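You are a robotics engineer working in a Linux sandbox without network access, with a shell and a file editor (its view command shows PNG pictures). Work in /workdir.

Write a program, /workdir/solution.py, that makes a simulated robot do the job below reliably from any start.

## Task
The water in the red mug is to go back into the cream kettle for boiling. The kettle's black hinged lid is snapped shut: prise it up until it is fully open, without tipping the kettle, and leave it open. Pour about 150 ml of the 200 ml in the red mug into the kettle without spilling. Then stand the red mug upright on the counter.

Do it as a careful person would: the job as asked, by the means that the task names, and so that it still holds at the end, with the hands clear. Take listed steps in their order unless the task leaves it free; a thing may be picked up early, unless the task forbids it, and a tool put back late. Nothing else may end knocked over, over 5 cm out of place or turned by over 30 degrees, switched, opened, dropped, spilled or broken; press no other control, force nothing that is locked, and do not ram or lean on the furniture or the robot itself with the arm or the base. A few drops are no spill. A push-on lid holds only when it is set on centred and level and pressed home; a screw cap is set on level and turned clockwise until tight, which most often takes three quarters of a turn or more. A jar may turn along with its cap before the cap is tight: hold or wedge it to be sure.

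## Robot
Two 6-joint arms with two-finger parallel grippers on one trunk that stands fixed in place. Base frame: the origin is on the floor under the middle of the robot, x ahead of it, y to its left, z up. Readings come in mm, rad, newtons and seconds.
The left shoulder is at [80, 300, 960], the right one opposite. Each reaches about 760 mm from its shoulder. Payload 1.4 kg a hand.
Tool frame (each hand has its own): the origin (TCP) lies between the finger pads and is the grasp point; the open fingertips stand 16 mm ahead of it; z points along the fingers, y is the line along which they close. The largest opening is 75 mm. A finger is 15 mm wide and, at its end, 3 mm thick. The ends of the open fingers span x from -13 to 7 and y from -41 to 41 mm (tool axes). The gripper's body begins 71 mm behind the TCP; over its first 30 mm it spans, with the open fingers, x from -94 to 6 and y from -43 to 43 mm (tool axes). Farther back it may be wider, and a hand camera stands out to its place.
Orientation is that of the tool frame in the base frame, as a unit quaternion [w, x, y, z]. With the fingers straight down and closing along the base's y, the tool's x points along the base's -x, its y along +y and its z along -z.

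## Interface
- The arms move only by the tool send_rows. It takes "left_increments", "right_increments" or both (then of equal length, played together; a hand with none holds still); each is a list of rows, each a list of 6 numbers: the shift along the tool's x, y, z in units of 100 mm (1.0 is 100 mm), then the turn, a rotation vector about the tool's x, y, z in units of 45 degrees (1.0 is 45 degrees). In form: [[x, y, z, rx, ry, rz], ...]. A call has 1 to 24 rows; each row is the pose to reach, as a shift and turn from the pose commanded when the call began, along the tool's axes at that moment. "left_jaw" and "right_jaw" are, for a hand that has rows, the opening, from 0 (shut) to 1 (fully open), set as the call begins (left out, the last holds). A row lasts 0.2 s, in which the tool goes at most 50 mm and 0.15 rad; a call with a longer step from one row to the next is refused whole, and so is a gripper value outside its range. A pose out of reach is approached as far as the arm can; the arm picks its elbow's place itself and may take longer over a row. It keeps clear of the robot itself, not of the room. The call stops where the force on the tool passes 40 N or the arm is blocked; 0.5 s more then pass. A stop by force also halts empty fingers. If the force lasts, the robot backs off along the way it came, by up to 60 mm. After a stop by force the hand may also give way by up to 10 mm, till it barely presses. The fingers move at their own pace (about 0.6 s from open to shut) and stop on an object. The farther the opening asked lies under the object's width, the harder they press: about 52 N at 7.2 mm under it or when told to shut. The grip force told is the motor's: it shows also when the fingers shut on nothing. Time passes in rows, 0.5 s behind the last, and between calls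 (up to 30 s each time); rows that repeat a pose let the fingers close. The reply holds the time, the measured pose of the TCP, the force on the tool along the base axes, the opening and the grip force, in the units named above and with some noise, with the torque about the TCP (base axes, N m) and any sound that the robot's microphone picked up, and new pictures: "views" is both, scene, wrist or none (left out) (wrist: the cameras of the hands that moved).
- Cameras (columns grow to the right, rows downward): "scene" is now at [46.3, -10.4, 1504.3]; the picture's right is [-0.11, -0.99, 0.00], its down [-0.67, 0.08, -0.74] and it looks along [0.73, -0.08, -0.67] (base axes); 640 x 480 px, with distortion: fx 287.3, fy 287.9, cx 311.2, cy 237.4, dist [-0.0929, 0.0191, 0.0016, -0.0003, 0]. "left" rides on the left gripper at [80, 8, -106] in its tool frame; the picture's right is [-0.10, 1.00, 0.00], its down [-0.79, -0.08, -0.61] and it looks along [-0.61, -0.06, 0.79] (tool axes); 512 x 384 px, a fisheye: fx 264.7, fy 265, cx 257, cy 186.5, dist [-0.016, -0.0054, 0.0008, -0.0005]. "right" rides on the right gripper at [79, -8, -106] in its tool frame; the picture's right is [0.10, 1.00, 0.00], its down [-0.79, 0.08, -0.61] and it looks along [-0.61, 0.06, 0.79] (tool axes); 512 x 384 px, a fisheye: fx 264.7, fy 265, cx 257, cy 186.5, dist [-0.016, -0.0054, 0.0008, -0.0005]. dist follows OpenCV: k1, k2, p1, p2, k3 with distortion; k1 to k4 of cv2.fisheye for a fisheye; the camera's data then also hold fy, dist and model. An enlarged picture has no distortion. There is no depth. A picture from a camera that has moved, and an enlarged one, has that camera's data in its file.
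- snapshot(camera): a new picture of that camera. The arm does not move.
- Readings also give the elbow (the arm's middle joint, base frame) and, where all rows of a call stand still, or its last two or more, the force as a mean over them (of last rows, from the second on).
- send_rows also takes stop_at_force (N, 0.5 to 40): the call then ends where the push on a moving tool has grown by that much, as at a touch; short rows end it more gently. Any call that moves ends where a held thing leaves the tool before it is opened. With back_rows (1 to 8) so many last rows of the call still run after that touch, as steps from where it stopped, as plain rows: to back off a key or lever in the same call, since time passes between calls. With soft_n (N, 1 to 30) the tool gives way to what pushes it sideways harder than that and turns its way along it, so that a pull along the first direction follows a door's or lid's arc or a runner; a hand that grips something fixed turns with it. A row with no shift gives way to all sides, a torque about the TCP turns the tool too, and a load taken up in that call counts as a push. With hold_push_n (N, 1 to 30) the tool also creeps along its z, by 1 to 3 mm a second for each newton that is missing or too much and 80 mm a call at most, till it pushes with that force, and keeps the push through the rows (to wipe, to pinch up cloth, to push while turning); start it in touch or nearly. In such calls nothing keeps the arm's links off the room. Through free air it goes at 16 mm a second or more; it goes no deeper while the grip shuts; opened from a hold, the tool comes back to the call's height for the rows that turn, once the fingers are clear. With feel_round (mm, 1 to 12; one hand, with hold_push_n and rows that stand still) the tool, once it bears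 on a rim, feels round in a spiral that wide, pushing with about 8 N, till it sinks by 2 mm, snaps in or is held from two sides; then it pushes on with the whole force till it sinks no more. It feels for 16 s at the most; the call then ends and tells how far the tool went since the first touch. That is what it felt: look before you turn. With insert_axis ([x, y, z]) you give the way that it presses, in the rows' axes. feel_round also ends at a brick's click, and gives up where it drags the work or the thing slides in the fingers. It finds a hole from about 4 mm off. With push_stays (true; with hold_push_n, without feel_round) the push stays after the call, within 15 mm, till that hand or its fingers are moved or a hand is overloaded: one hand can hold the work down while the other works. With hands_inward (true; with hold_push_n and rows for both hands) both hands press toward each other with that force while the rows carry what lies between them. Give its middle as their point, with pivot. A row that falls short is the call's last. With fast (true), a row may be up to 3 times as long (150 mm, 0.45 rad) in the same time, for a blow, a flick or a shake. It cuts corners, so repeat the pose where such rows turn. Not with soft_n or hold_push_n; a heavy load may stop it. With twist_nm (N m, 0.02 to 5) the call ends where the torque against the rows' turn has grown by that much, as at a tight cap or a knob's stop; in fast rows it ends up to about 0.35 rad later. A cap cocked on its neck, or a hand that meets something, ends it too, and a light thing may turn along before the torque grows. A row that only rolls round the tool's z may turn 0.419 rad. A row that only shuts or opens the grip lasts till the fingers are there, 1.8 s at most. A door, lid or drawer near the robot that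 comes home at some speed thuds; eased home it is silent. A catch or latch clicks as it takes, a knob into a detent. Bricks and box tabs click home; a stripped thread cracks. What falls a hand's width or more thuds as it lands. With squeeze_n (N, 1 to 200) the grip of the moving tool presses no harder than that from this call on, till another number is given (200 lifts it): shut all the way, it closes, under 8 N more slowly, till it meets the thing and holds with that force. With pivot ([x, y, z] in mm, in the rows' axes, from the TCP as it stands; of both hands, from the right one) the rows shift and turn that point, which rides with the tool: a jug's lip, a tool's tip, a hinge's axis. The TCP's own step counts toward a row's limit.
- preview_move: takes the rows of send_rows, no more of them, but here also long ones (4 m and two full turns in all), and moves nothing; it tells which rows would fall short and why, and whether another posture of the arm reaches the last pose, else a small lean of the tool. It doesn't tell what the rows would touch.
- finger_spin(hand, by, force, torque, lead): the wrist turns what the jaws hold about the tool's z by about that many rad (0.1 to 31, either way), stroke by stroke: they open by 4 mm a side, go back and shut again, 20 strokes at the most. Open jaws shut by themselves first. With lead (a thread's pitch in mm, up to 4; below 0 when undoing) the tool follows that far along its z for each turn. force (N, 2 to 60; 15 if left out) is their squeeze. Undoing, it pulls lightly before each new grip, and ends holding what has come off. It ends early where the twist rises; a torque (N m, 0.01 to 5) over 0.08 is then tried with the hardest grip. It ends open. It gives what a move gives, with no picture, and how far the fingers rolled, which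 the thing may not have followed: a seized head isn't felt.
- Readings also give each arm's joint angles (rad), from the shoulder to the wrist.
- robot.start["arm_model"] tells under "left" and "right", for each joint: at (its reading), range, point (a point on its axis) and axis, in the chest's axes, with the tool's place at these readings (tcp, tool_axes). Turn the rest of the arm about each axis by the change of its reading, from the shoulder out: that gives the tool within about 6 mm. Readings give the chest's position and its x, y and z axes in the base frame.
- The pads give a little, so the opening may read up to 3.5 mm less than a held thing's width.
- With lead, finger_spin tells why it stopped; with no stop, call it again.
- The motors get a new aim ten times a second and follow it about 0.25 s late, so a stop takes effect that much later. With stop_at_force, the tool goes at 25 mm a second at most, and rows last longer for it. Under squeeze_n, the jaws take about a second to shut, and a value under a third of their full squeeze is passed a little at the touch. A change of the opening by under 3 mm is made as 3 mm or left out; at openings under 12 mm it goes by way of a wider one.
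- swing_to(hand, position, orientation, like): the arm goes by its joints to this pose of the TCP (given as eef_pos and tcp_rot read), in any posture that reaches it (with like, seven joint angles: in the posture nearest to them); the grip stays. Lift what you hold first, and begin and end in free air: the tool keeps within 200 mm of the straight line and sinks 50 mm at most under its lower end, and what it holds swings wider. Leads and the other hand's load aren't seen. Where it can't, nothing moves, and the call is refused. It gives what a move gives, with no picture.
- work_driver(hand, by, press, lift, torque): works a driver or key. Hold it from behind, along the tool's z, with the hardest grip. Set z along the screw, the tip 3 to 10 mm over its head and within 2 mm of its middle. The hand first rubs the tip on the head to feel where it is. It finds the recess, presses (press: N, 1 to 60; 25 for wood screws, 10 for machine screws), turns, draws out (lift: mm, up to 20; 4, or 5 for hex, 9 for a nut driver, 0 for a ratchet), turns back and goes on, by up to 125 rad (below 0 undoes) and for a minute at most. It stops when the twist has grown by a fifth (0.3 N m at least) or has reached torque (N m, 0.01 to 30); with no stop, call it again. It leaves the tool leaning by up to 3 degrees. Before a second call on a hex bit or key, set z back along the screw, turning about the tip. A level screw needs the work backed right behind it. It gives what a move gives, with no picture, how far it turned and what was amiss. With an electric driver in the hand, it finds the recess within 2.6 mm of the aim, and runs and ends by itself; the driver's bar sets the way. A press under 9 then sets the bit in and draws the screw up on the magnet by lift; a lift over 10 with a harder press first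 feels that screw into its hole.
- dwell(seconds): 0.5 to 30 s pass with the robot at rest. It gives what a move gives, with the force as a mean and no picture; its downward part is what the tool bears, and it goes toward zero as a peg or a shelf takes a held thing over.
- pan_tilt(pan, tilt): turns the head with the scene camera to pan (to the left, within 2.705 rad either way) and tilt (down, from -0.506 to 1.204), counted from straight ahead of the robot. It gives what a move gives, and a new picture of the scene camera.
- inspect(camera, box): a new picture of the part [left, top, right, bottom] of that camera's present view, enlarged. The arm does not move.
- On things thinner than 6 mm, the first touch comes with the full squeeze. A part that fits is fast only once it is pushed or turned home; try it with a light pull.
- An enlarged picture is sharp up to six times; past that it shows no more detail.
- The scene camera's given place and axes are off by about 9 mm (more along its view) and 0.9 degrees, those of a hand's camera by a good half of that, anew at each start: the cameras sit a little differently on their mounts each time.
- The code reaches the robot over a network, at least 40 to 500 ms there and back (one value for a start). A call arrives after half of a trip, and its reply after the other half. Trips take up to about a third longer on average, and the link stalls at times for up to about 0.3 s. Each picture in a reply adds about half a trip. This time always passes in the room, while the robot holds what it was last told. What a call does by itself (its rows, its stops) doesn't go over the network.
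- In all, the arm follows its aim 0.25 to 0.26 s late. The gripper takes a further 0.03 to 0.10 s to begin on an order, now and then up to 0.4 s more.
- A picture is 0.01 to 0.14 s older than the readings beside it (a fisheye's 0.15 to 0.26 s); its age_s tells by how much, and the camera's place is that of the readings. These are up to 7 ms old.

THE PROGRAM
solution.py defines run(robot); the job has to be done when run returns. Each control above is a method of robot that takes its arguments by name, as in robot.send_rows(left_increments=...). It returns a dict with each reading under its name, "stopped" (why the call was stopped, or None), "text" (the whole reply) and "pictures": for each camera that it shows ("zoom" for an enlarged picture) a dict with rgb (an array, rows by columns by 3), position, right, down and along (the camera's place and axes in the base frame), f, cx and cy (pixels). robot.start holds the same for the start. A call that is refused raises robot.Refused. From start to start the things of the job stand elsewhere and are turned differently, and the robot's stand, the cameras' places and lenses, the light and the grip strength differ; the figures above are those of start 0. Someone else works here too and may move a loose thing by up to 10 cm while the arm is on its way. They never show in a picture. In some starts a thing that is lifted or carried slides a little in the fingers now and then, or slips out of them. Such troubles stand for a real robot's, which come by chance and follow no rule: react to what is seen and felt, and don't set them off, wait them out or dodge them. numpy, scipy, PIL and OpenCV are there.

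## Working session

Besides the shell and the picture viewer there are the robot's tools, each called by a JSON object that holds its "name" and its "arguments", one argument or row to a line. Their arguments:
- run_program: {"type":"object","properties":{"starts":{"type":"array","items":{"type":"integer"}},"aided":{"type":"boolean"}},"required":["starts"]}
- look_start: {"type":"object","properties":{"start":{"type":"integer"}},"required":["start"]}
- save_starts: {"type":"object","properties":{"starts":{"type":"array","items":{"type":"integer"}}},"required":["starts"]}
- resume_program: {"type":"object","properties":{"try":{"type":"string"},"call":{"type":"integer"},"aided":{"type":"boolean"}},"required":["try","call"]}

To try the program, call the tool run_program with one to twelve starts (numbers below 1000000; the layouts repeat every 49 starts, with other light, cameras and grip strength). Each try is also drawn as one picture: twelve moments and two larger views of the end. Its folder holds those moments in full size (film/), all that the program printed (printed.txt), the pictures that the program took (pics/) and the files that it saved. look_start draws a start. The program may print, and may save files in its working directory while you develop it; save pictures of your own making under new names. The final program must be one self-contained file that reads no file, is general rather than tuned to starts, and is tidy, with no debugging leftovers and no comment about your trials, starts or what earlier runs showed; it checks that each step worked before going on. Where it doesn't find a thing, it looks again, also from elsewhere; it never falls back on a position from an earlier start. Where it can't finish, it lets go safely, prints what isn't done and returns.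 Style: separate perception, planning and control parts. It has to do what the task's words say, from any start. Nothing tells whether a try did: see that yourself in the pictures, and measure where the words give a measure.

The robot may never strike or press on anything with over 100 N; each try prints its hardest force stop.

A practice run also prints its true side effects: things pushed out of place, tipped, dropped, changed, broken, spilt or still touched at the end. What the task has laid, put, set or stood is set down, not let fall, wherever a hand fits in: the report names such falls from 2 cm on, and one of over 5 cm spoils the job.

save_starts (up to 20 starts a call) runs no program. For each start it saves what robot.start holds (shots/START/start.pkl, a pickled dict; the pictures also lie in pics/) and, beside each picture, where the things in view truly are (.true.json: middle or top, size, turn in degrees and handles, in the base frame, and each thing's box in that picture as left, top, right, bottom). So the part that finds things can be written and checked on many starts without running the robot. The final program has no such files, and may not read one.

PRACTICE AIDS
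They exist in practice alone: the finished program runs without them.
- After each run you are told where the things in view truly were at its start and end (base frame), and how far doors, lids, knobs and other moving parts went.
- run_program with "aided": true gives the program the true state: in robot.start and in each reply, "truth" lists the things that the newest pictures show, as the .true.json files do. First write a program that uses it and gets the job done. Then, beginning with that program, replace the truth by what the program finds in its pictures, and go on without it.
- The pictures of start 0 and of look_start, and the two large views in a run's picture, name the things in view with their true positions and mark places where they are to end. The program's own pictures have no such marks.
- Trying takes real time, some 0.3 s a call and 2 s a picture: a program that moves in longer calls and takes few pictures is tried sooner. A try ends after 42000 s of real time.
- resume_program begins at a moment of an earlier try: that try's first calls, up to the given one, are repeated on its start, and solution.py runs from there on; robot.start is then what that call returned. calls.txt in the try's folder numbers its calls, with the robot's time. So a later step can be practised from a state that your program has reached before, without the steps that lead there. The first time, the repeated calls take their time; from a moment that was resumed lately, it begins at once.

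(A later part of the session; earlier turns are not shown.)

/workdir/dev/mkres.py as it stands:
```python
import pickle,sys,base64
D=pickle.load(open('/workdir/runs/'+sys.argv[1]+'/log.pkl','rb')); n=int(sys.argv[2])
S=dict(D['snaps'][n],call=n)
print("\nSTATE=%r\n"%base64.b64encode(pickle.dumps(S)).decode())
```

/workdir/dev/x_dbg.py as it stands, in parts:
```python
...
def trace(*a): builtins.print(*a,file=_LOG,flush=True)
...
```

```bash
cd /workdir; cat > dev/su.sh <<'EOF'
#!/bin/bash
# su.sh RUN... : key lines
for r in "$@"; do echo "== $r"; grep -h " < slide\| < open_lid\| < tip\|flow est\| < show_water\| < set_down\| ! \|PRINT\|TEXT\|sees_moved True\|^real\|Error\|hold None" /workdir/runs/$r/trace.txt | sed 's/  K\[/ K[/; s/\.0,/,/g; s/\.0\]/]/g; s/\(\.[0-9]\)[0-9]\{4,\}/\1/g' | cut -c1-${W:-190}; done
EOF
chmod +x dev/su.sh; dev/su.sh 034_start47 034_start56 034_start68 034_start49
```

```text
== 034_start47
41s #21 < slide left goal [516. 119.] 50 open 50 pitch 15 left [ 2.7  2.7 -2.7  0.8 -0.9  0.2] K[550. 116.] y62.0 t0 lid -0.0 M[461, -81, 947] y-177.0 t0
102s #50 < open_lid left askew -30 face 1 steep 66 K[551. 117.] y62.0 t0 lid 82.0 M[461, -81, 947] y-177.0 t0
   flow est tilt 74.5 lag [ 0.1  1.2 -2.8  0.7  0.1  0.2] K[551. 117.] y62.0 t0 lid 82.0 M[489, 65, 1158] y147.0 t76
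179s #93 < tip left [350. 120.  22.   0.] 38.0->74.9 K[551. 117.] y62.0 t0 lid 82.0 M[480, 53, 1176] y164.0 t44
190s #98 < show_water 40.5 K[551. 117.] y62.0 t0 lid 82.0 M[337, 136, 1031] y101.0 t4
206s #105 < set_down 3.0 [ 1.6 -3.1  3.  -1.  -1.2 -0.2] K[551. 117.] y62.0 t0 lid 82.0 M[463, -84, 950] y-176.0 t3
250s #127 < slide left goal [601. 119.] 90 open 50 pitch 15 left [-0.1 -4.1  0.3  0.5 -0.7 -0.6] K[594. 116.] y83.0 t0 lid 81.8 M[462, -84, 947] y-178.0 t0
PRINT Done: the lid is open, about 150 ml are in the kettle and the mug stands on the counter.
real 773 calls 134 in calls 743
== 034_start56
55s #27 < open_lid left askew -5 face 1 steep 55 K[556. 188.] y-2.0 t0 lid 82.0 M[683, -161, 947] y-63.0 t0
101s #49 < slide right goal [ 545. -149.] -123 open 26 pitch 33 left [ 3.1 -0.  -1.2 -0.1 -0.1  0.2] K[556. 188.] y-2.0 t0 lid 82.0 M[547, -159, 949] y-119.0 t3
145s #73 ! pour_mug Trouble('the mug cannot be poured as it lies in the hand') K[556. 188.] y-2.0 t0 lid 82.0 M[544, -161, 1011] y-117.0 t7
PRINT Trouble: the mug cannot be poured as it lies in the hand.
161s #81 < set_down -1.5 [ 0.6 -0.8 -1.5  0.2 -0.7 -0. ] K[556. 188.] y-2.0 t0 lid 82.0 M[551, -157, 947] y-118.0 t0
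221s #112 < slide right goal [ 540. -145.] 152 open 48 pitch 31 left [-1.7 -1.5 -3.  -0.5  0.9  0. ] K[556. 188.] y-2.0 t0 lid 82.0 M[535, -131, 948] y152.0 t0
   flow est tilt 73.9 lag [ 1.2 -0.3 -3.8  0.6 -0.   0.3] K[556. 188.] y-2.0 t0 lid 82.0 M[503, 142, 1152] y163.0 t74
308s #159 < tip left [ 70. 120.  10.   0.] 38.0->74.5 K[556. 188.] y-2.0 t0 lid 82.0 M[498, 132, 1171] y178.0 t42
320s #164 < show_water 49.5 K[556. 188.] y-2.0 t0 lid 82.0 M[335, 137, 1032] y97.0 t2
334s #171 < set_down -0.3 [ 0.5 -2.1 -0.3 -0.8 -0.5 -0.3] K[556. 188.] y-2.0 t0 lid 82.0 M[539, -134, 949] y152.0 t2
PRINT Done: the lid is open, about 150 ml are in the kettle and the mug stands on the counter.
real 934 calls 178 in calls 899
== 034_start68
46s #25 < slide left goal [597. 147.] 77 open 50 pitch 15 left [ 3.5  5.3 -2.2  1.1 -0.7  0.9] K[610. 167.] y79.0 t0 lid -0.0 M[700, -208, 947] y-68.0 t0
84s #46 < slide left goal [559. 158.] 58 open 50 pitch 15 left [ 3.   4.2  0.1  0.3 -0.7  0.5] K[582. 166.] y67.0 t0 lid -0.0 M[700, -208, 947] y-68.0 t0
137s #71 < open_lid left askew -30 face 1 steep 66 K[584. 167.] y68.0 t0 lid 82.0 M[700, -208, 947] y-68.0 t0
180s #94 < slide right goal [ 556. -120.] -129 open 26 pitch 33 left [ 1.5 -2.   1.3 -0.1 -0.6 -0.4] K[584. 167.] y68.0 t0 lid 82.0 M[561, -138, 948] y-125.0 t1
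233s #126 < slide right goal [ 566. -130.] 155 open 48 pitch 31 left [-0.1 -3.7  1.5 -0.9 -0.4 -0.1] K[584. 167.] y68.0 t0 lid 82.0 M[560, -123, 948] y155.0 t0
   flow est tilt 74.1 lag [-0.5 -0.5 -4.2  0.6  0.8  0.6] K[584. 167.] y68.0 t0 lid 82.0 M[539, 114, 1166] y161.0 t76
310s #173 < tip left [  0. 105.  10.  12.] 38.0->74.3 K[584. 167.] y68.0 t0 lid 82.0 M[530, 103, 1188] y168.0 t43
321s #178 < show_water 45.9 K[584. 167.] y68.0 t0 lid 82.0 M[322, 139, 1029] y100.0 t2
335s #186 < set_down -1.1 [ 1.3 -1.7 -1.1 -0.6 -0.8  0.1] K[584. 167.] y68.0 t0 lid 82.0 M[564, -124, 948] y155.0 t1
377s #208 < slide left goal [597. 147.] 133 open 50 pitch 15 left [ 1.1  2.2  1.4  0.5 -0.6  0.3] K[599. 152.] y128.0 t0 lid 81.8 M[564, -124, 947] y155.0 t0
PRINT Done: the lid is open, about 150 ml are in the kettle and the mug stands on the counter.
real 956 calls 215 in calls 909
== 034_start49
44s #22 < slide left goal [557. 173.] 58 open 50 pitch 15 left [ 3.8  4.9  1.3  0.6 -1.   0.8] K[562. 167.] y59.0 t0 lid -0.0 M[578, -57, 947] y64.0 t0
103s #49 < open_lid left askew -25 face 1 steep 66 K[563. 168.] y59.0 t0 lid 82.0 M[578, -57, 947] y64.0 t0
148s #71 < slide right goal [ 497. -134.] 115 open 26 pitch 45 left [ 2.   0.3 -0.3  0.1 -0.5  0.1] K[563. 168.] y59.0 t0 lid 82.0 M[497, -132, 949] y108.0 t2
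206s #103 ! pour_mug Trouble('the mug has slid in the fingers') K[563. 168.] y59.0 t0 lid 82.0 M[488, -126, 979] y107.0 t26
PRINT Trouble: the mug has slid in the fingers.
227s #115 < set_down 2.2 [ 5.1 -7.1  2.2 -3.7 -4.  -0.6] K[563. 168.] y59.0 t0 lid 82.0 M[503, -143, 954] y110.0 t8
   flow est tilt 74.1 lag [-0.5  0.4 -2.6  0.4  0.4  0.1] K[563. 168.] y59.0 t0 lid 82.0 M[526, 107, 1167] y172.0 t75
317s #161 < tip left [ 20. 105.  10.  12.] 38.0->74.5 K[563. 168.] y59.0 t0 lid 82.0 M[522, 93, 1183] y-180.0 t43
330s #166 < show_water 45.0 K[563. 168.] y59.0 t0 lid 82.0 M[314, 127, 1018] y97.0 t5
344s #172 < set_down 1.2 [ 1.1 -1.7  1.2 -0.8 -0.6 -0.1] K[563. 168.] y59.0 t0 lid 82.0 M[506, -146, 951] y111.0 t5
394s #196 < slide left goal [582. 173.] 128 open 50 pitch 15 left [ 0.9  0.9 -2.4  1.2  0.3 -0.1] K[581. 158.] y122.0 t0 lid 81.8 M[506, -144, 947] y109.0 t0
PRINT Done: the lid is open, about 150 ml are in the kettle and the mug stands on the counter.
real 1078 calls 203 in calls 1037
```

```bash
cd /workdir; ls; wc -l src/*.py; ls dev | tr '\n' ' '; cat dev/mk.sh; cat dev/su.sh; ls runs | tail -8
```

```text
__pycache__
dev
out
pics
runs
shots
solution.py
src
start0
  164 src/a_geometry.py
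  158 src/b_models.py
  198 src/c_things.py
  300 src/d_percept.py
  407 src/e_plan.py
  259 src/g_control.py
  323 src/h_job.py
 1809 total
base.py camerr.pkl e1.py e2.py e3.py e4.py e5.py e6.py e7.py ed.py fingers.py j0.py j1.py j2.py jm.py jm2.py k1.py k2.py k3.py k3h.py k4.py layouts.py lib.py m1.py m2.py mall.sh mk.sh mkres.py mont.py mot0.py old_snap.py p1.py p2.py p3.py q1.py q2.py q3.py q4.py r s1.py s2.py s3.py s4.py s5.py s6.py s7.py s8.py shape.py shape2.py su.sh summ.py t1.py t2.py t3.py t4.py t5.py t6.py t7.py tr.sh v1.py v2.py v3.py v4.py v5.py w1.py w2.py w3.py w4.py w5.py w6.py w7.py w8.py x_ctl.py x_dbg.py y1.py y2.py y3.py y4.py z1.py z10.py z2.py z3.py z4.py z5.py z6.py z7.py z8.py z9.py #!/bin/bash
# mk.sh script [RUN CALL]
cd /workdir
cat src/[a-h]_*.py dev/x_dbg.py > solution.py
if [ -n "$2" ]; then python3 dev/mkres.py $2 $3 >> solution.py; fi
for f in ${1//,/ }; do cat dev/$f >> solution.py; done
python3 -m py_compile solution.py && echo built
#!/bin/bash
# su.sh RUN... : key lines
for r in "$@"; do echo "== $r"; grep -h " < slide\| < open_lid\| < tip\|flow est\| < show_water\| < set_down\| ! \|PRINT\|TEXT\|sees_moved True\|^real\|Error\|hold None" /workdir/runs/$r/trace.txt | sed 's/  K\[/ K[/; s/\.0,/,/g; s/\.0\]/]/g; s/\(\.[0-9]\)[0-9]\{4,\}/\1/g' | cut -c1-${W:-190}; done
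030_start47
031_start47
032_start47
033_start36
034_start47
034_start49
034_start56
034_start68
```

```bash
cd /workdir; cat src/h_job.py
```

```text
# ======================================================================================
# The job
# ======================================================================================

HEAD_WAYS = ((0.0, 0.85), (0.35, 0.75), (-0.35, 0.75), (0.0, 0.6))  # pan and tilt
MOST_STEPS, MOST_TROUBLES = 24, 8


class Taken(NamedTuple):
    """The arm that holds the mug, where it took it, and its posture there."""
    side: str
    place: np.ndarray
    posture: Posture


class Job:
    """Clears the hands, looks, picks the next step from what it sees and does it; until all is done."""

    def __init__(self, robot):
        self.arms = {side: Arm(robot, side) for side in SIDE}
        self.postures = {side: arm.posture for side, arm in self.arms.items()}
        self.head = Head(robot, self.arms.values())
        self.room = Room()
        self.home = None  # where the kettle is to stand in the end
        self.touched = set()  # the things that a hand has touched since the last survey
        self.water = self.keep = None  # the ml in the mug, and the ml that are to stay in it
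        self.tipped_to, self.poured = None, False
        self.taken = self.hold = None  # while a hand holds the mug; the hold is the tool's pose in the mug's frame

    def run(self):
        self.unfold()
        troubles = 0
        for _ in range(MOST_STEPS):
            try:
                self.clear_hands()
                self.survey()
                step = self.next_step()
                if step is None:
                    return
                step()
            except Trouble as trouble:
                print(f"Trouble: {trouble}.")
                self.look_round(HEAD_WAYS[:1])
                troubles += 1
                if troubles == MOST_TROUBLES:
                    break
        self.clear_hands()
        raise Trouble("too many tries")

    def next_step(self):
        postures, room = self.postures, self.room
        if not self.poured or room.lid < Lid.FULLY_OPEN:
            if not workable(postures, room, ENOUGH if room.lid < Lid.FULLY_OPEN else ENOUGH / 2):
                return partial(self.slide, "kettle", required(plan_kettle_turn(postures, room), "the kettle is out of reach"))
            if room.lid < Lid.FULLY_OPEN:
                return partial(self.open_lid, plan_prise(postures, room))
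            pourers = pouring_arms(postures, room) or pouring_arms(postures, room, ENOUGH / 2)
            eases = {side: ease_of_taking(postures[side], room, room.mug[None])[0] for side in pourers}
            side = max(eases, key=eases.get)
            if eases[side] > ENOUGH + 2:
                return partial(self.pour_mug, self.arms[side])
            return partial(self.slide, "mug", required(plan_mug_slide(postures, room, pourers), "the mug is out of reach"))
        if not self.kettle_at_home():
            return partial(self.slide, "kettle", required(plan_kettle_slide(postures, room, self.home), "the kettle's handle is out of reach"))
        return None

    def kettle_at_home(self):
        shift = norm(carry(self.room.kettle, 30 * X) - carry(self.home, 30 * X))
        return shift < 28 and gap(self.room.kettle, self.home)[1] < 15 * DEG

    def undone(self):
        """What is still to do, in words."""
        parts = {"opening the lid": self.room.lid < Lid.FULLY_OPEN, "pouring": not self.poured,
                 "standing the mug on the counter": self.room.mug is None,
                 "putting the kettle back": self.home is not None and not self.kettle_at_home()}
        return ", ".join(name for name, open_ in parts.items() if open_) or "the last check"

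    # Looking and getting there

    def unfold(self):
        """Parks both arms from where they start, in front of the counter."""
        for arm in self.arms.values():
            x, y, z = place_of(arm.tool)
            if z < COUNTER + 50:
                arm.move(pose((min(x - 30, 300), y, z + 20), arm.tool[:3, :3]), 40)
            arm.play(np.linspace(arm.aim, parked_joints(arm.side), 30)[1:], 42)

    def clear_hands(self):
        """Stands the mug if it is held, lets go of everything and parks the arms."""
        if self.taken:
            self.stand_mug()
        for arm in self.arms.values():
            if arm.way_out and arm.width < arm.opening - 3:
                arm.relax()
                arm.set_jaws(arm.opening)
            arm.withdraw()
            if norm(arm.aim - parked_joints(arm.side)) > 0.01:
                arm.travel(self.room, parked_joints(arm.side), arm.opening)

    def look_round(self, ways):
        """Notes where the head finds the kettle and the standing mug. Gives both finds, or None for each."""
        kettle = mug = None
        for pan, tilt in ways:
            self.head.turn(pan, tilt)
            kettle, mug = kettle or self.head.find_kettle(), mug or (None if self.taken else self.head.find_mug())
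            if kettle and mug:
                break
        if kettle:
            if self.home is None:
                self.home = kettle[0]
            elif "kettle" not in self.touched and gap(kettle[0], self.room.kettle)[0] > 20:  # Someone else has moved it.
                self.home = kettle[0] @ inverse(self.room.kettle) @ self.home
            self.room = self.room._replace(kettle=kettle[0])
        if mug:
            self.room = self.room._replace(mug=mug[0], back=max(mug[0][0, 3] + 70, self.room.back))
        return kettle, mug

    def survey(self):
        """Takes in how things stand, with the arms out of the way."""
        self.room = self.room._replace(mug=None)
        kettle, mug = self.look_round(HEAD_WAYS)
        self.room, self.touched = self.room._replace(lid=required(kettle, "no upright kettle is in sight")[1]), set()
        water = required(mug, "no upright red mug is in sight")[1]
        if self.water is None:
            self.water = water if water is not None and abs(water - STATED_FILL) < 35 else STATED_FILL
            self.keep, front = self.water - PORTION, self.head.find_front()
            self.room = self.room._replace(front=front, back=max(front + 230, self.room.back))

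    def check_unmoved(self, name):
        if self.head.sees_moved(self.model(name), getattr(self.room, name)):
            raise Trouble(f"the {name} has been moved")

    def model(self, name):
        return Kettle(self.room.lid) if name == "kettle" else Mug()

    def sight(self, arm, name, view=None, spread=2.0):
        """Looks at the standing kettle or mug with a hand's camera, if need be again from farther back."""
        model, expected = self.model(name), getattr(self.room, name)
        found = arm.sight(view or arm.view(), model, expected, spread_of(spread, 0, 0.03, 0))
        if found is None and view is None:
            arm.move(backed_off(arm.target, 30, 10))
            arm.posture.loosen(8, 1.5 * DEG)
            found = arm.sight(arm.view(), model, expected, spread_of(6, 0, 0.05, 0))
        self.room = self.room._replace(**{name: required(found, f"the {name} is not where it was")})
        return found

    def approach(self, arm, name, tools, opening):
        """Brings a hand by some poses in a thing's frame to the last of them, and looks at the thing from each."""
        thing = getattr(self.room, name)
        arm.travel(self.room, arm.posture.joints(thing @ tools[0])[0])
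        self.check_unmoved(name)
        arm.posture.loosen(5, 1 * DEG)
        thing = self.sight(arm, name, spread=4.0)
        arm.set_jaws(opening)
        for count, tool in enumerate(tools[1:], 1):
            arm.way_out = list(inverse(tool) @ np.array(tools[count - 1::-1]))
            for _ in range(3):
                arm.settle(thing @ tool)
                thing = self.sight(arm, name)
                if gap(arm.tool, thing @ tool)[0] < 6:
                    break
        if arm.settle(thing @ tools[-1]) > 8:
            raise Trouble(f"the {arm.side} hand does not get to the {name}")
        return thing

    def take(self, arm, name, grasp):
        tools = grasp.tools()
        thing = self.approach(arm, name, tools, grasp.opening)
        arm.way_out = list(inverse(grasp.hold) @ np.array(tools[::-1]))
        arm.move(thing @ grasp.hold, 6)
        if arm.settle(thing @ grasp.hold, tries=2) > 8:
            raise Trouble(f"something keeps the {arm.side} hand from the {name}")
        arm.grip(*grasp.widths)
        self.touched.add(name)

    def slide(self, name, plan):
        """Takes the kettle or the mug and slides it over the counter."""
        arm = self.arms[plan.side]
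        self.take(arm, name, plan.grasp)
        thing = getattr(self.room, name)
        tools = np.array([between(thing, plan.goal, share) for share in np.linspace(0, 1, 13)[1:]]) @ inverse(thing) @ arm.tool
        arm.follow(tools, 12)
        arm.settle(tools[-1], 4, 2)
        self.room = self.room._replace(**{name: plan.goal})

    # The lid

    def open_lid(self, plan):
        """Puts the blade in at the spout, levers the lid out of its catch, and pushes it up until it falls back."""
        arm = self.arms[plan.side]
        kettle = self.approach(arm, "kettle", plan.coming(), 0)
        self.touched.add("kettle")
        arm.way_out = [pose(-80 * Z)]
        levering = [plan.levering(slope) for slope in np.linspace(plan.steep, 8 * DEG, 9)]
        arm.follow(kettle @ np.array([plan.dipping(18), levering[0]]), 5)
        arm.follow(kettle @ np.array(levering[1:]), 8)
        arm.follow(kettle @ np.array([plan.lifting(lid * DEG) for lid in (8, 15)]), 5)
        if not lid_rises(arm.view(), kettle) or self.head.sees_moved(Kettle(), kettle):
            arm.follow(kettle @ np.array(levering[::-1] + [plan.dipping(-10)]), 8)
            raise Trouble("the lid stays shut")
        self.room = self.room._replace(lid=Lid.FULLY_OPEN)
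        arm.follow(kettle @ np.array([plan.lifting(lid * DEG) for lid in (30, 45, 60, 70, 78, 86)]), 10)
        arm.set_jaws(0)

    # The mug

    def pour_mug(self, arm):
        """Takes the mug by its handle, and pours until the water in it is seen to be low enough."""
        self.take_mug(arm)
        for _ in range(3):
            if self.tipped_to is None:
                self.pour(arm, tilt_leaving(self.keep))
            left = self.show_water(arm)
            if left is None or left < self.keep + PORTION_TOLERANCE:
                self.poured = True
                return
            self.water = left
            self.pour(arm, self.tipped_to + tilt_leaving(self.keep) - tilt_leaving(left))

    def take_mug(self, arm):
        self.take(arm, "mug", BY_HANDLE)
        place = self.sight(arm, "mug", arm.view())
        self.taken, self.hold = Taken(arm.side, place, deepcopy(arm.posture)), inverse(place) @ arm.tool
        self.room, arm.load_middle = self.room._replace(mug=None), carry(inverse(self.hold), Mug.CENTRE)
        arm.bear(Mug.weight_with(self.water))
        arm.move(pose(70 * Z) @ arm.target, 10)
        arm.posture.loosen(8, 2 * DEG)
        self.check_hold(arm, arm.view())

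    def check_hold(self, arm, view):
        """Sees how the mug lies in the hand now, and that this is still good to pour with."""
        self.hold = required(arm.holding(view, self.hold), "the mug is not seen in the hand")
        shift, turn = gap(self.hold, HANDLE_HOLD)
        if shift > 18 or turn > 25 * DEG:
            raise Trouble("the mug has slid in the fingers")

    def carry_mug(self, arm, goal, hold):
        arm.follow(route_upright(arm.posture, self.room, hold, arm.target @ inverse(hold), goal) @ hold, 22)

    def pouring_tools(self, plan, tilts):
        return self.room.kettle @ np.array([plan.mug(tilt) for tilt in tilts]) @ self.hold

    def pour(self, arm, last):
        """Tilts the mug over the kettle until the water nearly runs, looking at both on the way; tips it; and rights it."""
        self.check_unmoved("kettle")
        plan = required(plan_pour(arm.posture, self.room, self.hold, ENOUGH)
                        or plan_pour(arm.posture, self.room, self.hold, 1), "the mug cannot be poured as it lies in the hand")
        self.carry_mug(arm, self.room.kettle @ plan.mug(0.0), self.hold)
        self.check_unmoved("kettle")
        arm.posture.loosen(8, 2 * DEG)
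        tilt = 0.0
        try:
            for stop in (0.0, 25 * DEG, min(38 * DEG, tilt_leaving(self.water) - 8 * DEG)):
                if stop > tilt:
                    way, tilt = np.linspace(tilt, stop, 5)[1:], stop
                    arm.follow(self.pouring_tools(plan, way), 15)
                view = arm.view()
                self.check_hold(arm, view)
                self.sight(arm, "kettle", view)
                left = arm.settle(self.pouring_tools(plan, [stop])[0], 3)
            if left > 8:
                raise Trouble("the mug does not get over the kettle's mouth")
            self.tip(arm, plan, tilt, last)
        finally:
            arm.follow(self.pouring_tools(plan, np.linspace(tilt, 0, 6)), 18)

    def tip(self, arm, plan, first, last):
        """Tips the mug to a last tilt, lets the water run and tips it back. Briskly: a trickle would cling to its wall."""
        tilts = first + (last - first) * np.array([0.11, 0.25, 0.42, 0.58, 0.72, 0.83, 0.92, 0.97] + [1] * 5)
        aims, margins = arm.posture.joints(self.pouring_tools(plan, tilts))
        if margins.min() < 1:
            raise Trouble("the arm cannot tip the mug far enough")
        waters = np.minimum(self.water, volume_at(np.r_[first, tilts[:-1]]))
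        self.tipped_to, self.water = last, waters[-1]
        arm.send(aims, weights=Mug.weight_with(waters))
        arm.send(np.r_[aims[-3:], aims[[5, 3, 2, 1, 0, 0, 0]]])

    def show_water(self, arm):
        """The ml that the head sees in the held mug, or None."""
        mug = plan_showing(arm.posture, self.room, self.hold, self.head.wide.eye)
        if mug is None:
            return None
        self.carry_mug(arm, mug, self.hold)
        self.note_hold(arm)
        return self.head.read_water(arm.tool @ inverse(self.hold))

    def note_hold(self, arm):
        """Tells whether the mug is seen in the hand, and notes how it lies there."""
        hold = arm.holding(arm.view(), self.hold)
        if hold is not None:
            self.hold = hold
        return hold is not None

    def stand_mug(self):
        """Stands the mug where it was taken, with the posture that the arm had there."""
        side, place, posture = self.taken
        arm = self.arms[side]
        if arm.width > 6:
            arm.posture.state, arm.posture.spread = posture.state, posture.spread.copy()
            arm.weight = Mug.weight_with(self.water)
            self.carry_mug(arm, pose(55 * Z) @ place, standing_hold(self.hold))
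            slack = 15 if self.note_hold(arm) else 45
            if abs(arm.set_down(place @ standing_hold(self.hold))) > slack:
                raise Trouble("the mug does not come to rest on the counter")
        arm.weight, self.taken, self.hold = 0.0, None, None
        self.room = self.room._replace(mug=place)


def required(found, trouble):
    if found is None:
        raise Trouble(trouble)
    return found


def run(robot):
    job = Job(robot)
    try:
        job.run()
        print(f"Done: the lid is open, about {PORTION:.0f} ml are in the kettle and the mug stands on the counter.")
    except (Trouble, robot.Refused) as trouble:
        print(f"Giving up: {trouble}. Not done: {job.undone()}.")
```

```bash
cd /workdir; cat src/a_geometry.py src/b_models.py
```

```text
"""Open the kettle's lid, pour 150 ml from the red mug into it and stand the mug on the counter.

Lengths are in mm and angles in rad. A pose is a 4 x 4 matrix in the robot's base frame.
The parts of the file are: geometry, models, perception, planning, control and the job.
"""
from contextlib import suppress
from copy import deepcopy
from functools import partial
from typing import NamedTuple

import cv2
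import numpy as np
from scipy.spatial.transform import Rotation


class Trouble(Exception):
    """A step did not work."""


# ======================================================================================
# Geometry
# ======================================================================================

X, Y, Z = np.eye(3)
DEG = np.pi / 180


def norm(v):
    return np.linalg.norm(v, axis=-1)


def unit(v):
    v = np.asarray(v, float)
    return v / (norm(v)[..., None] + 1e-12)


def wrap(angle):
    return (angle + np.pi) % (2 * np.pi) - np.pi


def heading(angle):
    """The level unit vector at an angle from the x axis."""
    angle = np.asarray(angle, float)
    return np.stack([np.cos(angle), np.sin(angle), np.zeros_like(angle)], -1)


def bearing(v):
    return np.arctan2(v[..., 1], v[..., 0])


def rotation(vector):
    vector = np.array(vector, float)
    return Rotation.from_rotvec(vector.reshape(-1, 3)).as_matrix().reshape(vector.shape + (3,))


def rotation_vector(matrix):
    matrix = np.array(matrix[..., :3, :3], float)
    return Rotation.from_matrix(matrix.reshape(-1, 3, 3)).as_rotvec().reshape(matrix.shape[:-1])


def pose(place=(0, 0, 0), axes=np.eye(3)):
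    place, axes = np.asarray(place, float), np.asarray(axes, float)
    out = np.zeros(np.broadcast_shapes(place.shape[:-1], axes.shape[:-2]) + (4, 4))
    out[..., :3, :3], out[..., :3, 3], out[..., 3, 3] = axes, place, 1
    return out


def upright(place, yaw):
    return pose(place, rotation(np.multiply.outer(yaw, Z)))


def tool_pose(place, along, across):
    """The pose of a tool whose fingers point `along` and close `across`."""
    z = unit(along)
    x = unit(np.cross(across, z))
    return pose(place, np.stack([x, np.cross(z, x), np.broadcast_to(z, x.shape)], -1))


def turn_about(point, vector):
    axes = rotation(vector)
    return pose(point - (axes @ np.asarray(point, float)[..., None])[..., 0], axes)


def inverse(t):
    axes = np.swapaxes(t[..., :3, :3], -1, -2)
    return pose(-(axes @ t[..., :3, 3:])[..., 0], axes)


def carry(t, points):
    """Points given in the frame t, in the frame that t is given in."""
    points = np.asarray(points, float)
    if points.ndim == 1:
        return t[..., :3, :3] @ points + t[..., :3, 3]
    if t.ndim == 2:
        return points @ t[:3, :3].T + t[:3, 3]
    return points @ np.swapaxes(t[..., :3, :3], -1, -2) + t[..., None, :3, 3]


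def place_of(t):
    return t[..., :3, 3]


def yaw_of(t):
    return bearing(t[..., :3, 0])


def tilt_of(t):
    return np.arccos(np.clip(t[..., 2, 2], -1, 1))


def gap(a, b):
    """How far apart two poses are: distance and angle."""
    trace = (a[..., :3, :3] * b[..., :3, :3]).sum((-1, -2))
    return norm(place_of(a) - place_of(b)), np.arccos(np.clip((trace - 1) / 2, -1, 1))


def blend(a, b, shares):
    """Poses on the straight way from a to b."""
    shares = np.asarray(shares, float)[..., None]
    turn = rotation_vector(b[:3, :3] @ a[:3, :3].T)
    return pose(place_of(a) + shares * (place_of(b) - place_of(a)), rotation(shares * turn) @ a[:3, :3])


def straight_path(poses, step=10.0):
    """Poses close together on straight ways from each of some poses to the next, without the first."""
    shifts, turns = gap(poses[:-1], poses[1:])
    counts = (np.maximum(shifts, 250 * turns) / step).astype(int) + 1
    return np.concatenate([blend(a, b, np.arange(1, n + 1) / n) for a, b, n in zip(poses[:-1], poses[1:], counts)])


def resample(line, step):
    """Evenly spaced points on a polyline."""
    line = np.asarray(line, float)
    run = np.r_[0, np.cumsum(norm(np.diff(line, axis=0)))]
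    at = np.linspace(0, run[-1], max(2, int(round(run[-1] / step)) + 1))
    return np.stack([np.interp(at, run, line[:, k]) for k in range(line.shape[1])], -1)


def segment_distance(points, a, b):
    a, run = np.asarray(a, float), np.asarray(b, float) - a
    share = np.clip(((points - a) * run).sum(-1) / ((run * run).sum(-1) + 1e-9), 0, 1)
    return norm(points - a - share[..., None] * run)


def polyline_distance(points, line):
    return np.min([segment_distance(points, a, b) for a, b in zip(line[:-1], line[1:])], axis=0)


def corner_distance(*excess):
    """Signed distance to a solid, from how far a point lies outside each of its square faces."""
    excess = np.stack(np.broadcast_arrays(*excess), -1)
    return norm(np.maximum(excess, 0)) + np.minimum(excess.max(-1), 0)


def box_distance(points, low, high):
    low, high = np.asarray(low, float), np.asarray(high, float)
    excess = np.abs(points - (low + high) / 2) - (high - low) / 2
    return corner_distance(excess[..., 0], excess[..., 1], excess[..., 2])


def cone_distance(points, height, foot_radius, top_radius):
    z = points[..., 2]
    radius = foot_radius + (top_radius - foot_radius) * np.clip(z / height, 0, 1)
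    return corner_distance(norm(points[..., :2]) - radius, np.abs(z - height / 2) - height / 2)


# ======================================================================================
# Models: the arm, the gripper and the things of the job
# ======================================================================================

COUNTER = 900.0
STATED_FILL, PORTION, PORTION_TOLERANCE = 200.0, 150.0, 15.0  # ml
SIDE = {"left": 1.0, "right": -1.0}
UPPER_ARM, FOREARM, FOREARM_SET, WRIST_LINK = 264.0, 245.0, 60.0, 74.0
TCP_FROM_WRIST = np.array([44.0, 0.0, 166.3])
# Joints, with the same signs for both arms: yaw, shoulder, elbow, wrist pitch, wrist side, roll.
JOINT_LOW = np.array([-2.5, -1.536, 0.035, -1.536, -1.536, -2.059])
JOINT_HIGH = np.array([2.5, 2.059, 3.054, 1.536, 1.536, 2.059])
FULL_OPENING = 75.0
PADS = np.array([-8.0, 0.0, -18.0])  # the point of the tool frame about which a pinched handle swings
COMMAND_LOW, COMMAND_HIGH = np.maximum(JOINT_LOW + 0.01, [-9, -9, 22 * DEG, -9, -9, -9]), JOINT_HIGH - 0.01
STIFFNESS = np.array([80.0, 80.0, 80.0, 10.0, 10.0, 10.0]) * 1000  # N mm / rad


def arm_root(side):
    return np.array([60.0, 300.0 * SIDE[side], 960.0])


def forward(side, q):
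    """The tool's pose and the places of shoulder, elbow, wrist pitch joint and wrist."""
    q = np.asarray(q, float)
    out, across = heading(q[..., 0]), heading(q[..., 0] + np.pi / 2)

    def pitched(angle):
        return np.sin(angle)[..., None] * out + np.cos(angle)[..., None] * Z

    fore, link = q[..., 1] + q[..., 2], q[..., 1] + q[..., 2] + q[..., 3]
    shoulder = arm_root(side) + 20 * out
    elbow = shoulder + UPPER_ARM * pitched(q[..., 1])
    knuckle = elbow + FOREARM * pitched(fore) + FOREARM_SET * pitched(fore - np.pi / 2)
    wrist = knuckle + WRIST_LINK * pitched(link)
    x = pitched(link + np.pi / 2)
    z = np.cos(q[..., 4:5]) * pitched(link) + np.sin(q[..., 4:5]) * across
    y = np.cross(z, x)
    c, s = np.cos(q[..., 5:6]), np.sin(q[..., 5:6])
    axes = np.stack([c * x + s * y, c * y - s * x, z], -1)
    return pose(wrist + axes @ TCP_FROM_WRIST, axes), np.stack([shoulder, elbow, knuckle, wrist], -2)


def solve_joints(side, tool, least_bend=0.0):
    """The joint angles for tool poses, and how much reach the arm has to spare there."""
    axes = tool[..., :3, :3]
    wrist = place_of(tool) - axes @ TCP_FROM_WRIST - arm_root(side)
    yaw = bearing(wrist)
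    out, across, z = heading(yaw), heading(yaw + np.pi / 2), axes[..., 2]
    sideways = np.arcsin(np.clip((z * across).sum(-1), -1, 1))
    link = wrap(np.arctan2((z * out).sum(-1), z[..., 2]) - np.pi / 2) + np.pi / 2
    far = norm(wrist[..., :2]) - 20 - WRIST_LINK * np.sin(link)
    high = wrist[..., 2] - WRIST_LINK * np.cos(link)
    fore, span = np.hypot(FOREARM, FOREARM_SET), np.hypot(far, high)
    bend = np.arccos(np.clip((span ** 2 - UPPER_ARM ** 2 - fore ** 2) / (2 * UPPER_ARM * fore), -1, np.cos(least_bend)))
    shoulder = np.arctan2(far, high) - np.arctan2(fore * np.sin(bend), UPPER_ARM + fore * np.cos(bend))
    elbow = bend + np.arctan2(FOREARM_SET, FOREARM)
    x = np.cos(link)[..., None] * out - np.sin(link)[..., None] * Z
    roll = np.arctan2((axes[..., 0] * np.cross(z, x)).sum(-1), (axes[..., 0] * x).sum(-1))
    q = np.stack([yaw, shoulder, elbow, link - shoulder - elbow, sideways, roll], -1)
    return q, UPPER_ARM + fore - span


def sag(side, q, weight, middle):
    """How far the soft joints give way under a weight at a point of the tool frame."""
    nudged = forward(side, q[..., None, :] + 1e-4 * np.r_[np.zeros((1, 6)), np.eye(6)])[0]
    heights = carry(nudged, middle)[..., 2]
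    return np.asarray(weight)[..., None] * (heights[..., :1] - heights[..., 1:]) / 1e-4 / STIFFNESS


def gripper_distance(points, opening):
    """Rough distance from points in the tool frame to the fingers and the gripper's body."""
    x, y, z = points[..., 0], np.abs(points[..., 1]) - opening / 2, points[..., 2]
    thickness = np.interp(z, [-63, -40, -10, 16], [30, 24, 9, 3])
    finger = corner_distance(np.maximum(x - 7, (z - 24 - x) * 0.72), np.maximum(-y, y - thickness),
                             np.maximum(z - 16, -75 - z))
    reach = max(45.0, opening / 2 + 31)
    body = box_distance(points, (-96, -reach, -100), (8, reach, -60))
    return np.minimum(finger, body)


class Outline:
    """Collects the edges of a model as an eye sees them: points, and normals toward the bright side."""

    def __init__(self, eye):
        self.eye, self.parts = eye, []

    def add(self, points, normals, kind):
        self.parts.append((points, normals, np.full(len(points), kind)))

    def curve(self, points, toward, kind, radius=0.0):
        normals = unit(np.cross(np.gradient(points, axis=0), points - self.eye))
        normals *= np.sign((normals * toward).sum(-1))[:, None]
        self.add(points + radius * normals, normals, kind)

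    def tube(self, line, radius, kind, wide=None):
        """Both flanks of a tube; with `wide`, of a strap that has that radius along y."""
        normals = unit(np.cross(np.gradient(line, axis=0), line - self.eye))
        radii = np.array([radius, wide or radius, radius])
        offset = normals * radii ** 2 / norm(normals * radii)[:, None]
        self.add(line + offset, normals, kind)
        self.add(line - offset, -normals, kind)

    def flanks(self, heights, radii, kind, sign=1):
        """The two sides of a cone round the z axis."""
        slope = (radii[-1] - radii[0]) / (heights[-1] - heights[0])
        at_eye = radii[0] + slope * (self.eye[2] - heights[0])
        if abs(at_eye) < 0.98 * norm(self.eye[:2]):
            spread = np.arccos(at_eye / norm(self.eye[:2]))
            for out in heading(bearing(self.eye) + np.array([spread, -spread])):
                points = np.outer(radii, out) + np.outer(heights, Z)
                self.add(points, sign * np.tile(unit(out - slope * Z), (len(points), 1)), kind)

    def spheroid(self, middle, radius, half_height, count, kind):
        radii = np.array([radius, radius, half_height])
        eye = (self.eye - middle) / radii
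        axis, share = unit(eye), 1 / norm(eye)
        first = unit(np.cross(axis, Z + 1e-3 * X))
        around = heading(np.linspace(0, 2 * np.pi, count, endpoint=False))
        on_ball = share * axis + np.sqrt(1 - share ** 2) * (around[:, :1] * first + around[:, 1:2] * np.cross(axis, first))
        self.add(middle + on_ball * radii, unit(on_ball / radii), kind)

    def hull(self, cloud, kind):
        """The silhouette of a convex solid that is given by points on its surface."""
        middle = cloud.mean(0)
        local = (cloud - self.eye) @ tool_pose(middle, middle - self.eye, np.cross(middle - self.eye, Z + 0.01))[:3, :3]
        corners = cloud[cv2.convexHull(np.float32(1000 * local[:, :2] / local[:, 2:]), returnPoints=False)[:, 0]]
        points = resample(np.r_[corners, corners[:1]], 6)
        self.curve(points, points - middle, kind)

    def keep(self, test):
        """Keeps of the part added last the points that pass a test."""
        chosen = test(self.parts[-1][0])
        self.parts[-1] = tuple(column[chosen] for column in self.parts[-1])

    def ring(self, radius, height, angles, kind, toward, tube=0.0):
        out = heading(angles)
        self.curve(radius * out + height * Z, toward[0] * out + toward[1] * Z, kind, tube)

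    def arc_facing_eye(self, half, count, turned=0.0):
        return bearing(self.eye) + turned + np.linspace(-half, half, count)

    def result(self):
        return [np.concatenate(column) for column in zip(*self.parts)]


def hidden(eye, points, distance, depth, skin):
    """Which points a solid hides, within `depth` in front of them."""
    steps = np.arange(3.0, depth, 4.0)
    rays = points[:, None] + unit(eye - points)[:, None] * steps[:, None]
    return distance(rays).min(-1) < skin


def strip_y(line, step):
    """A polyline of (x, z) in a thing's plane of symmetry, as evenly spaced points."""
    return np.insert(resample(line, step), 1, 0, axis=1)
```

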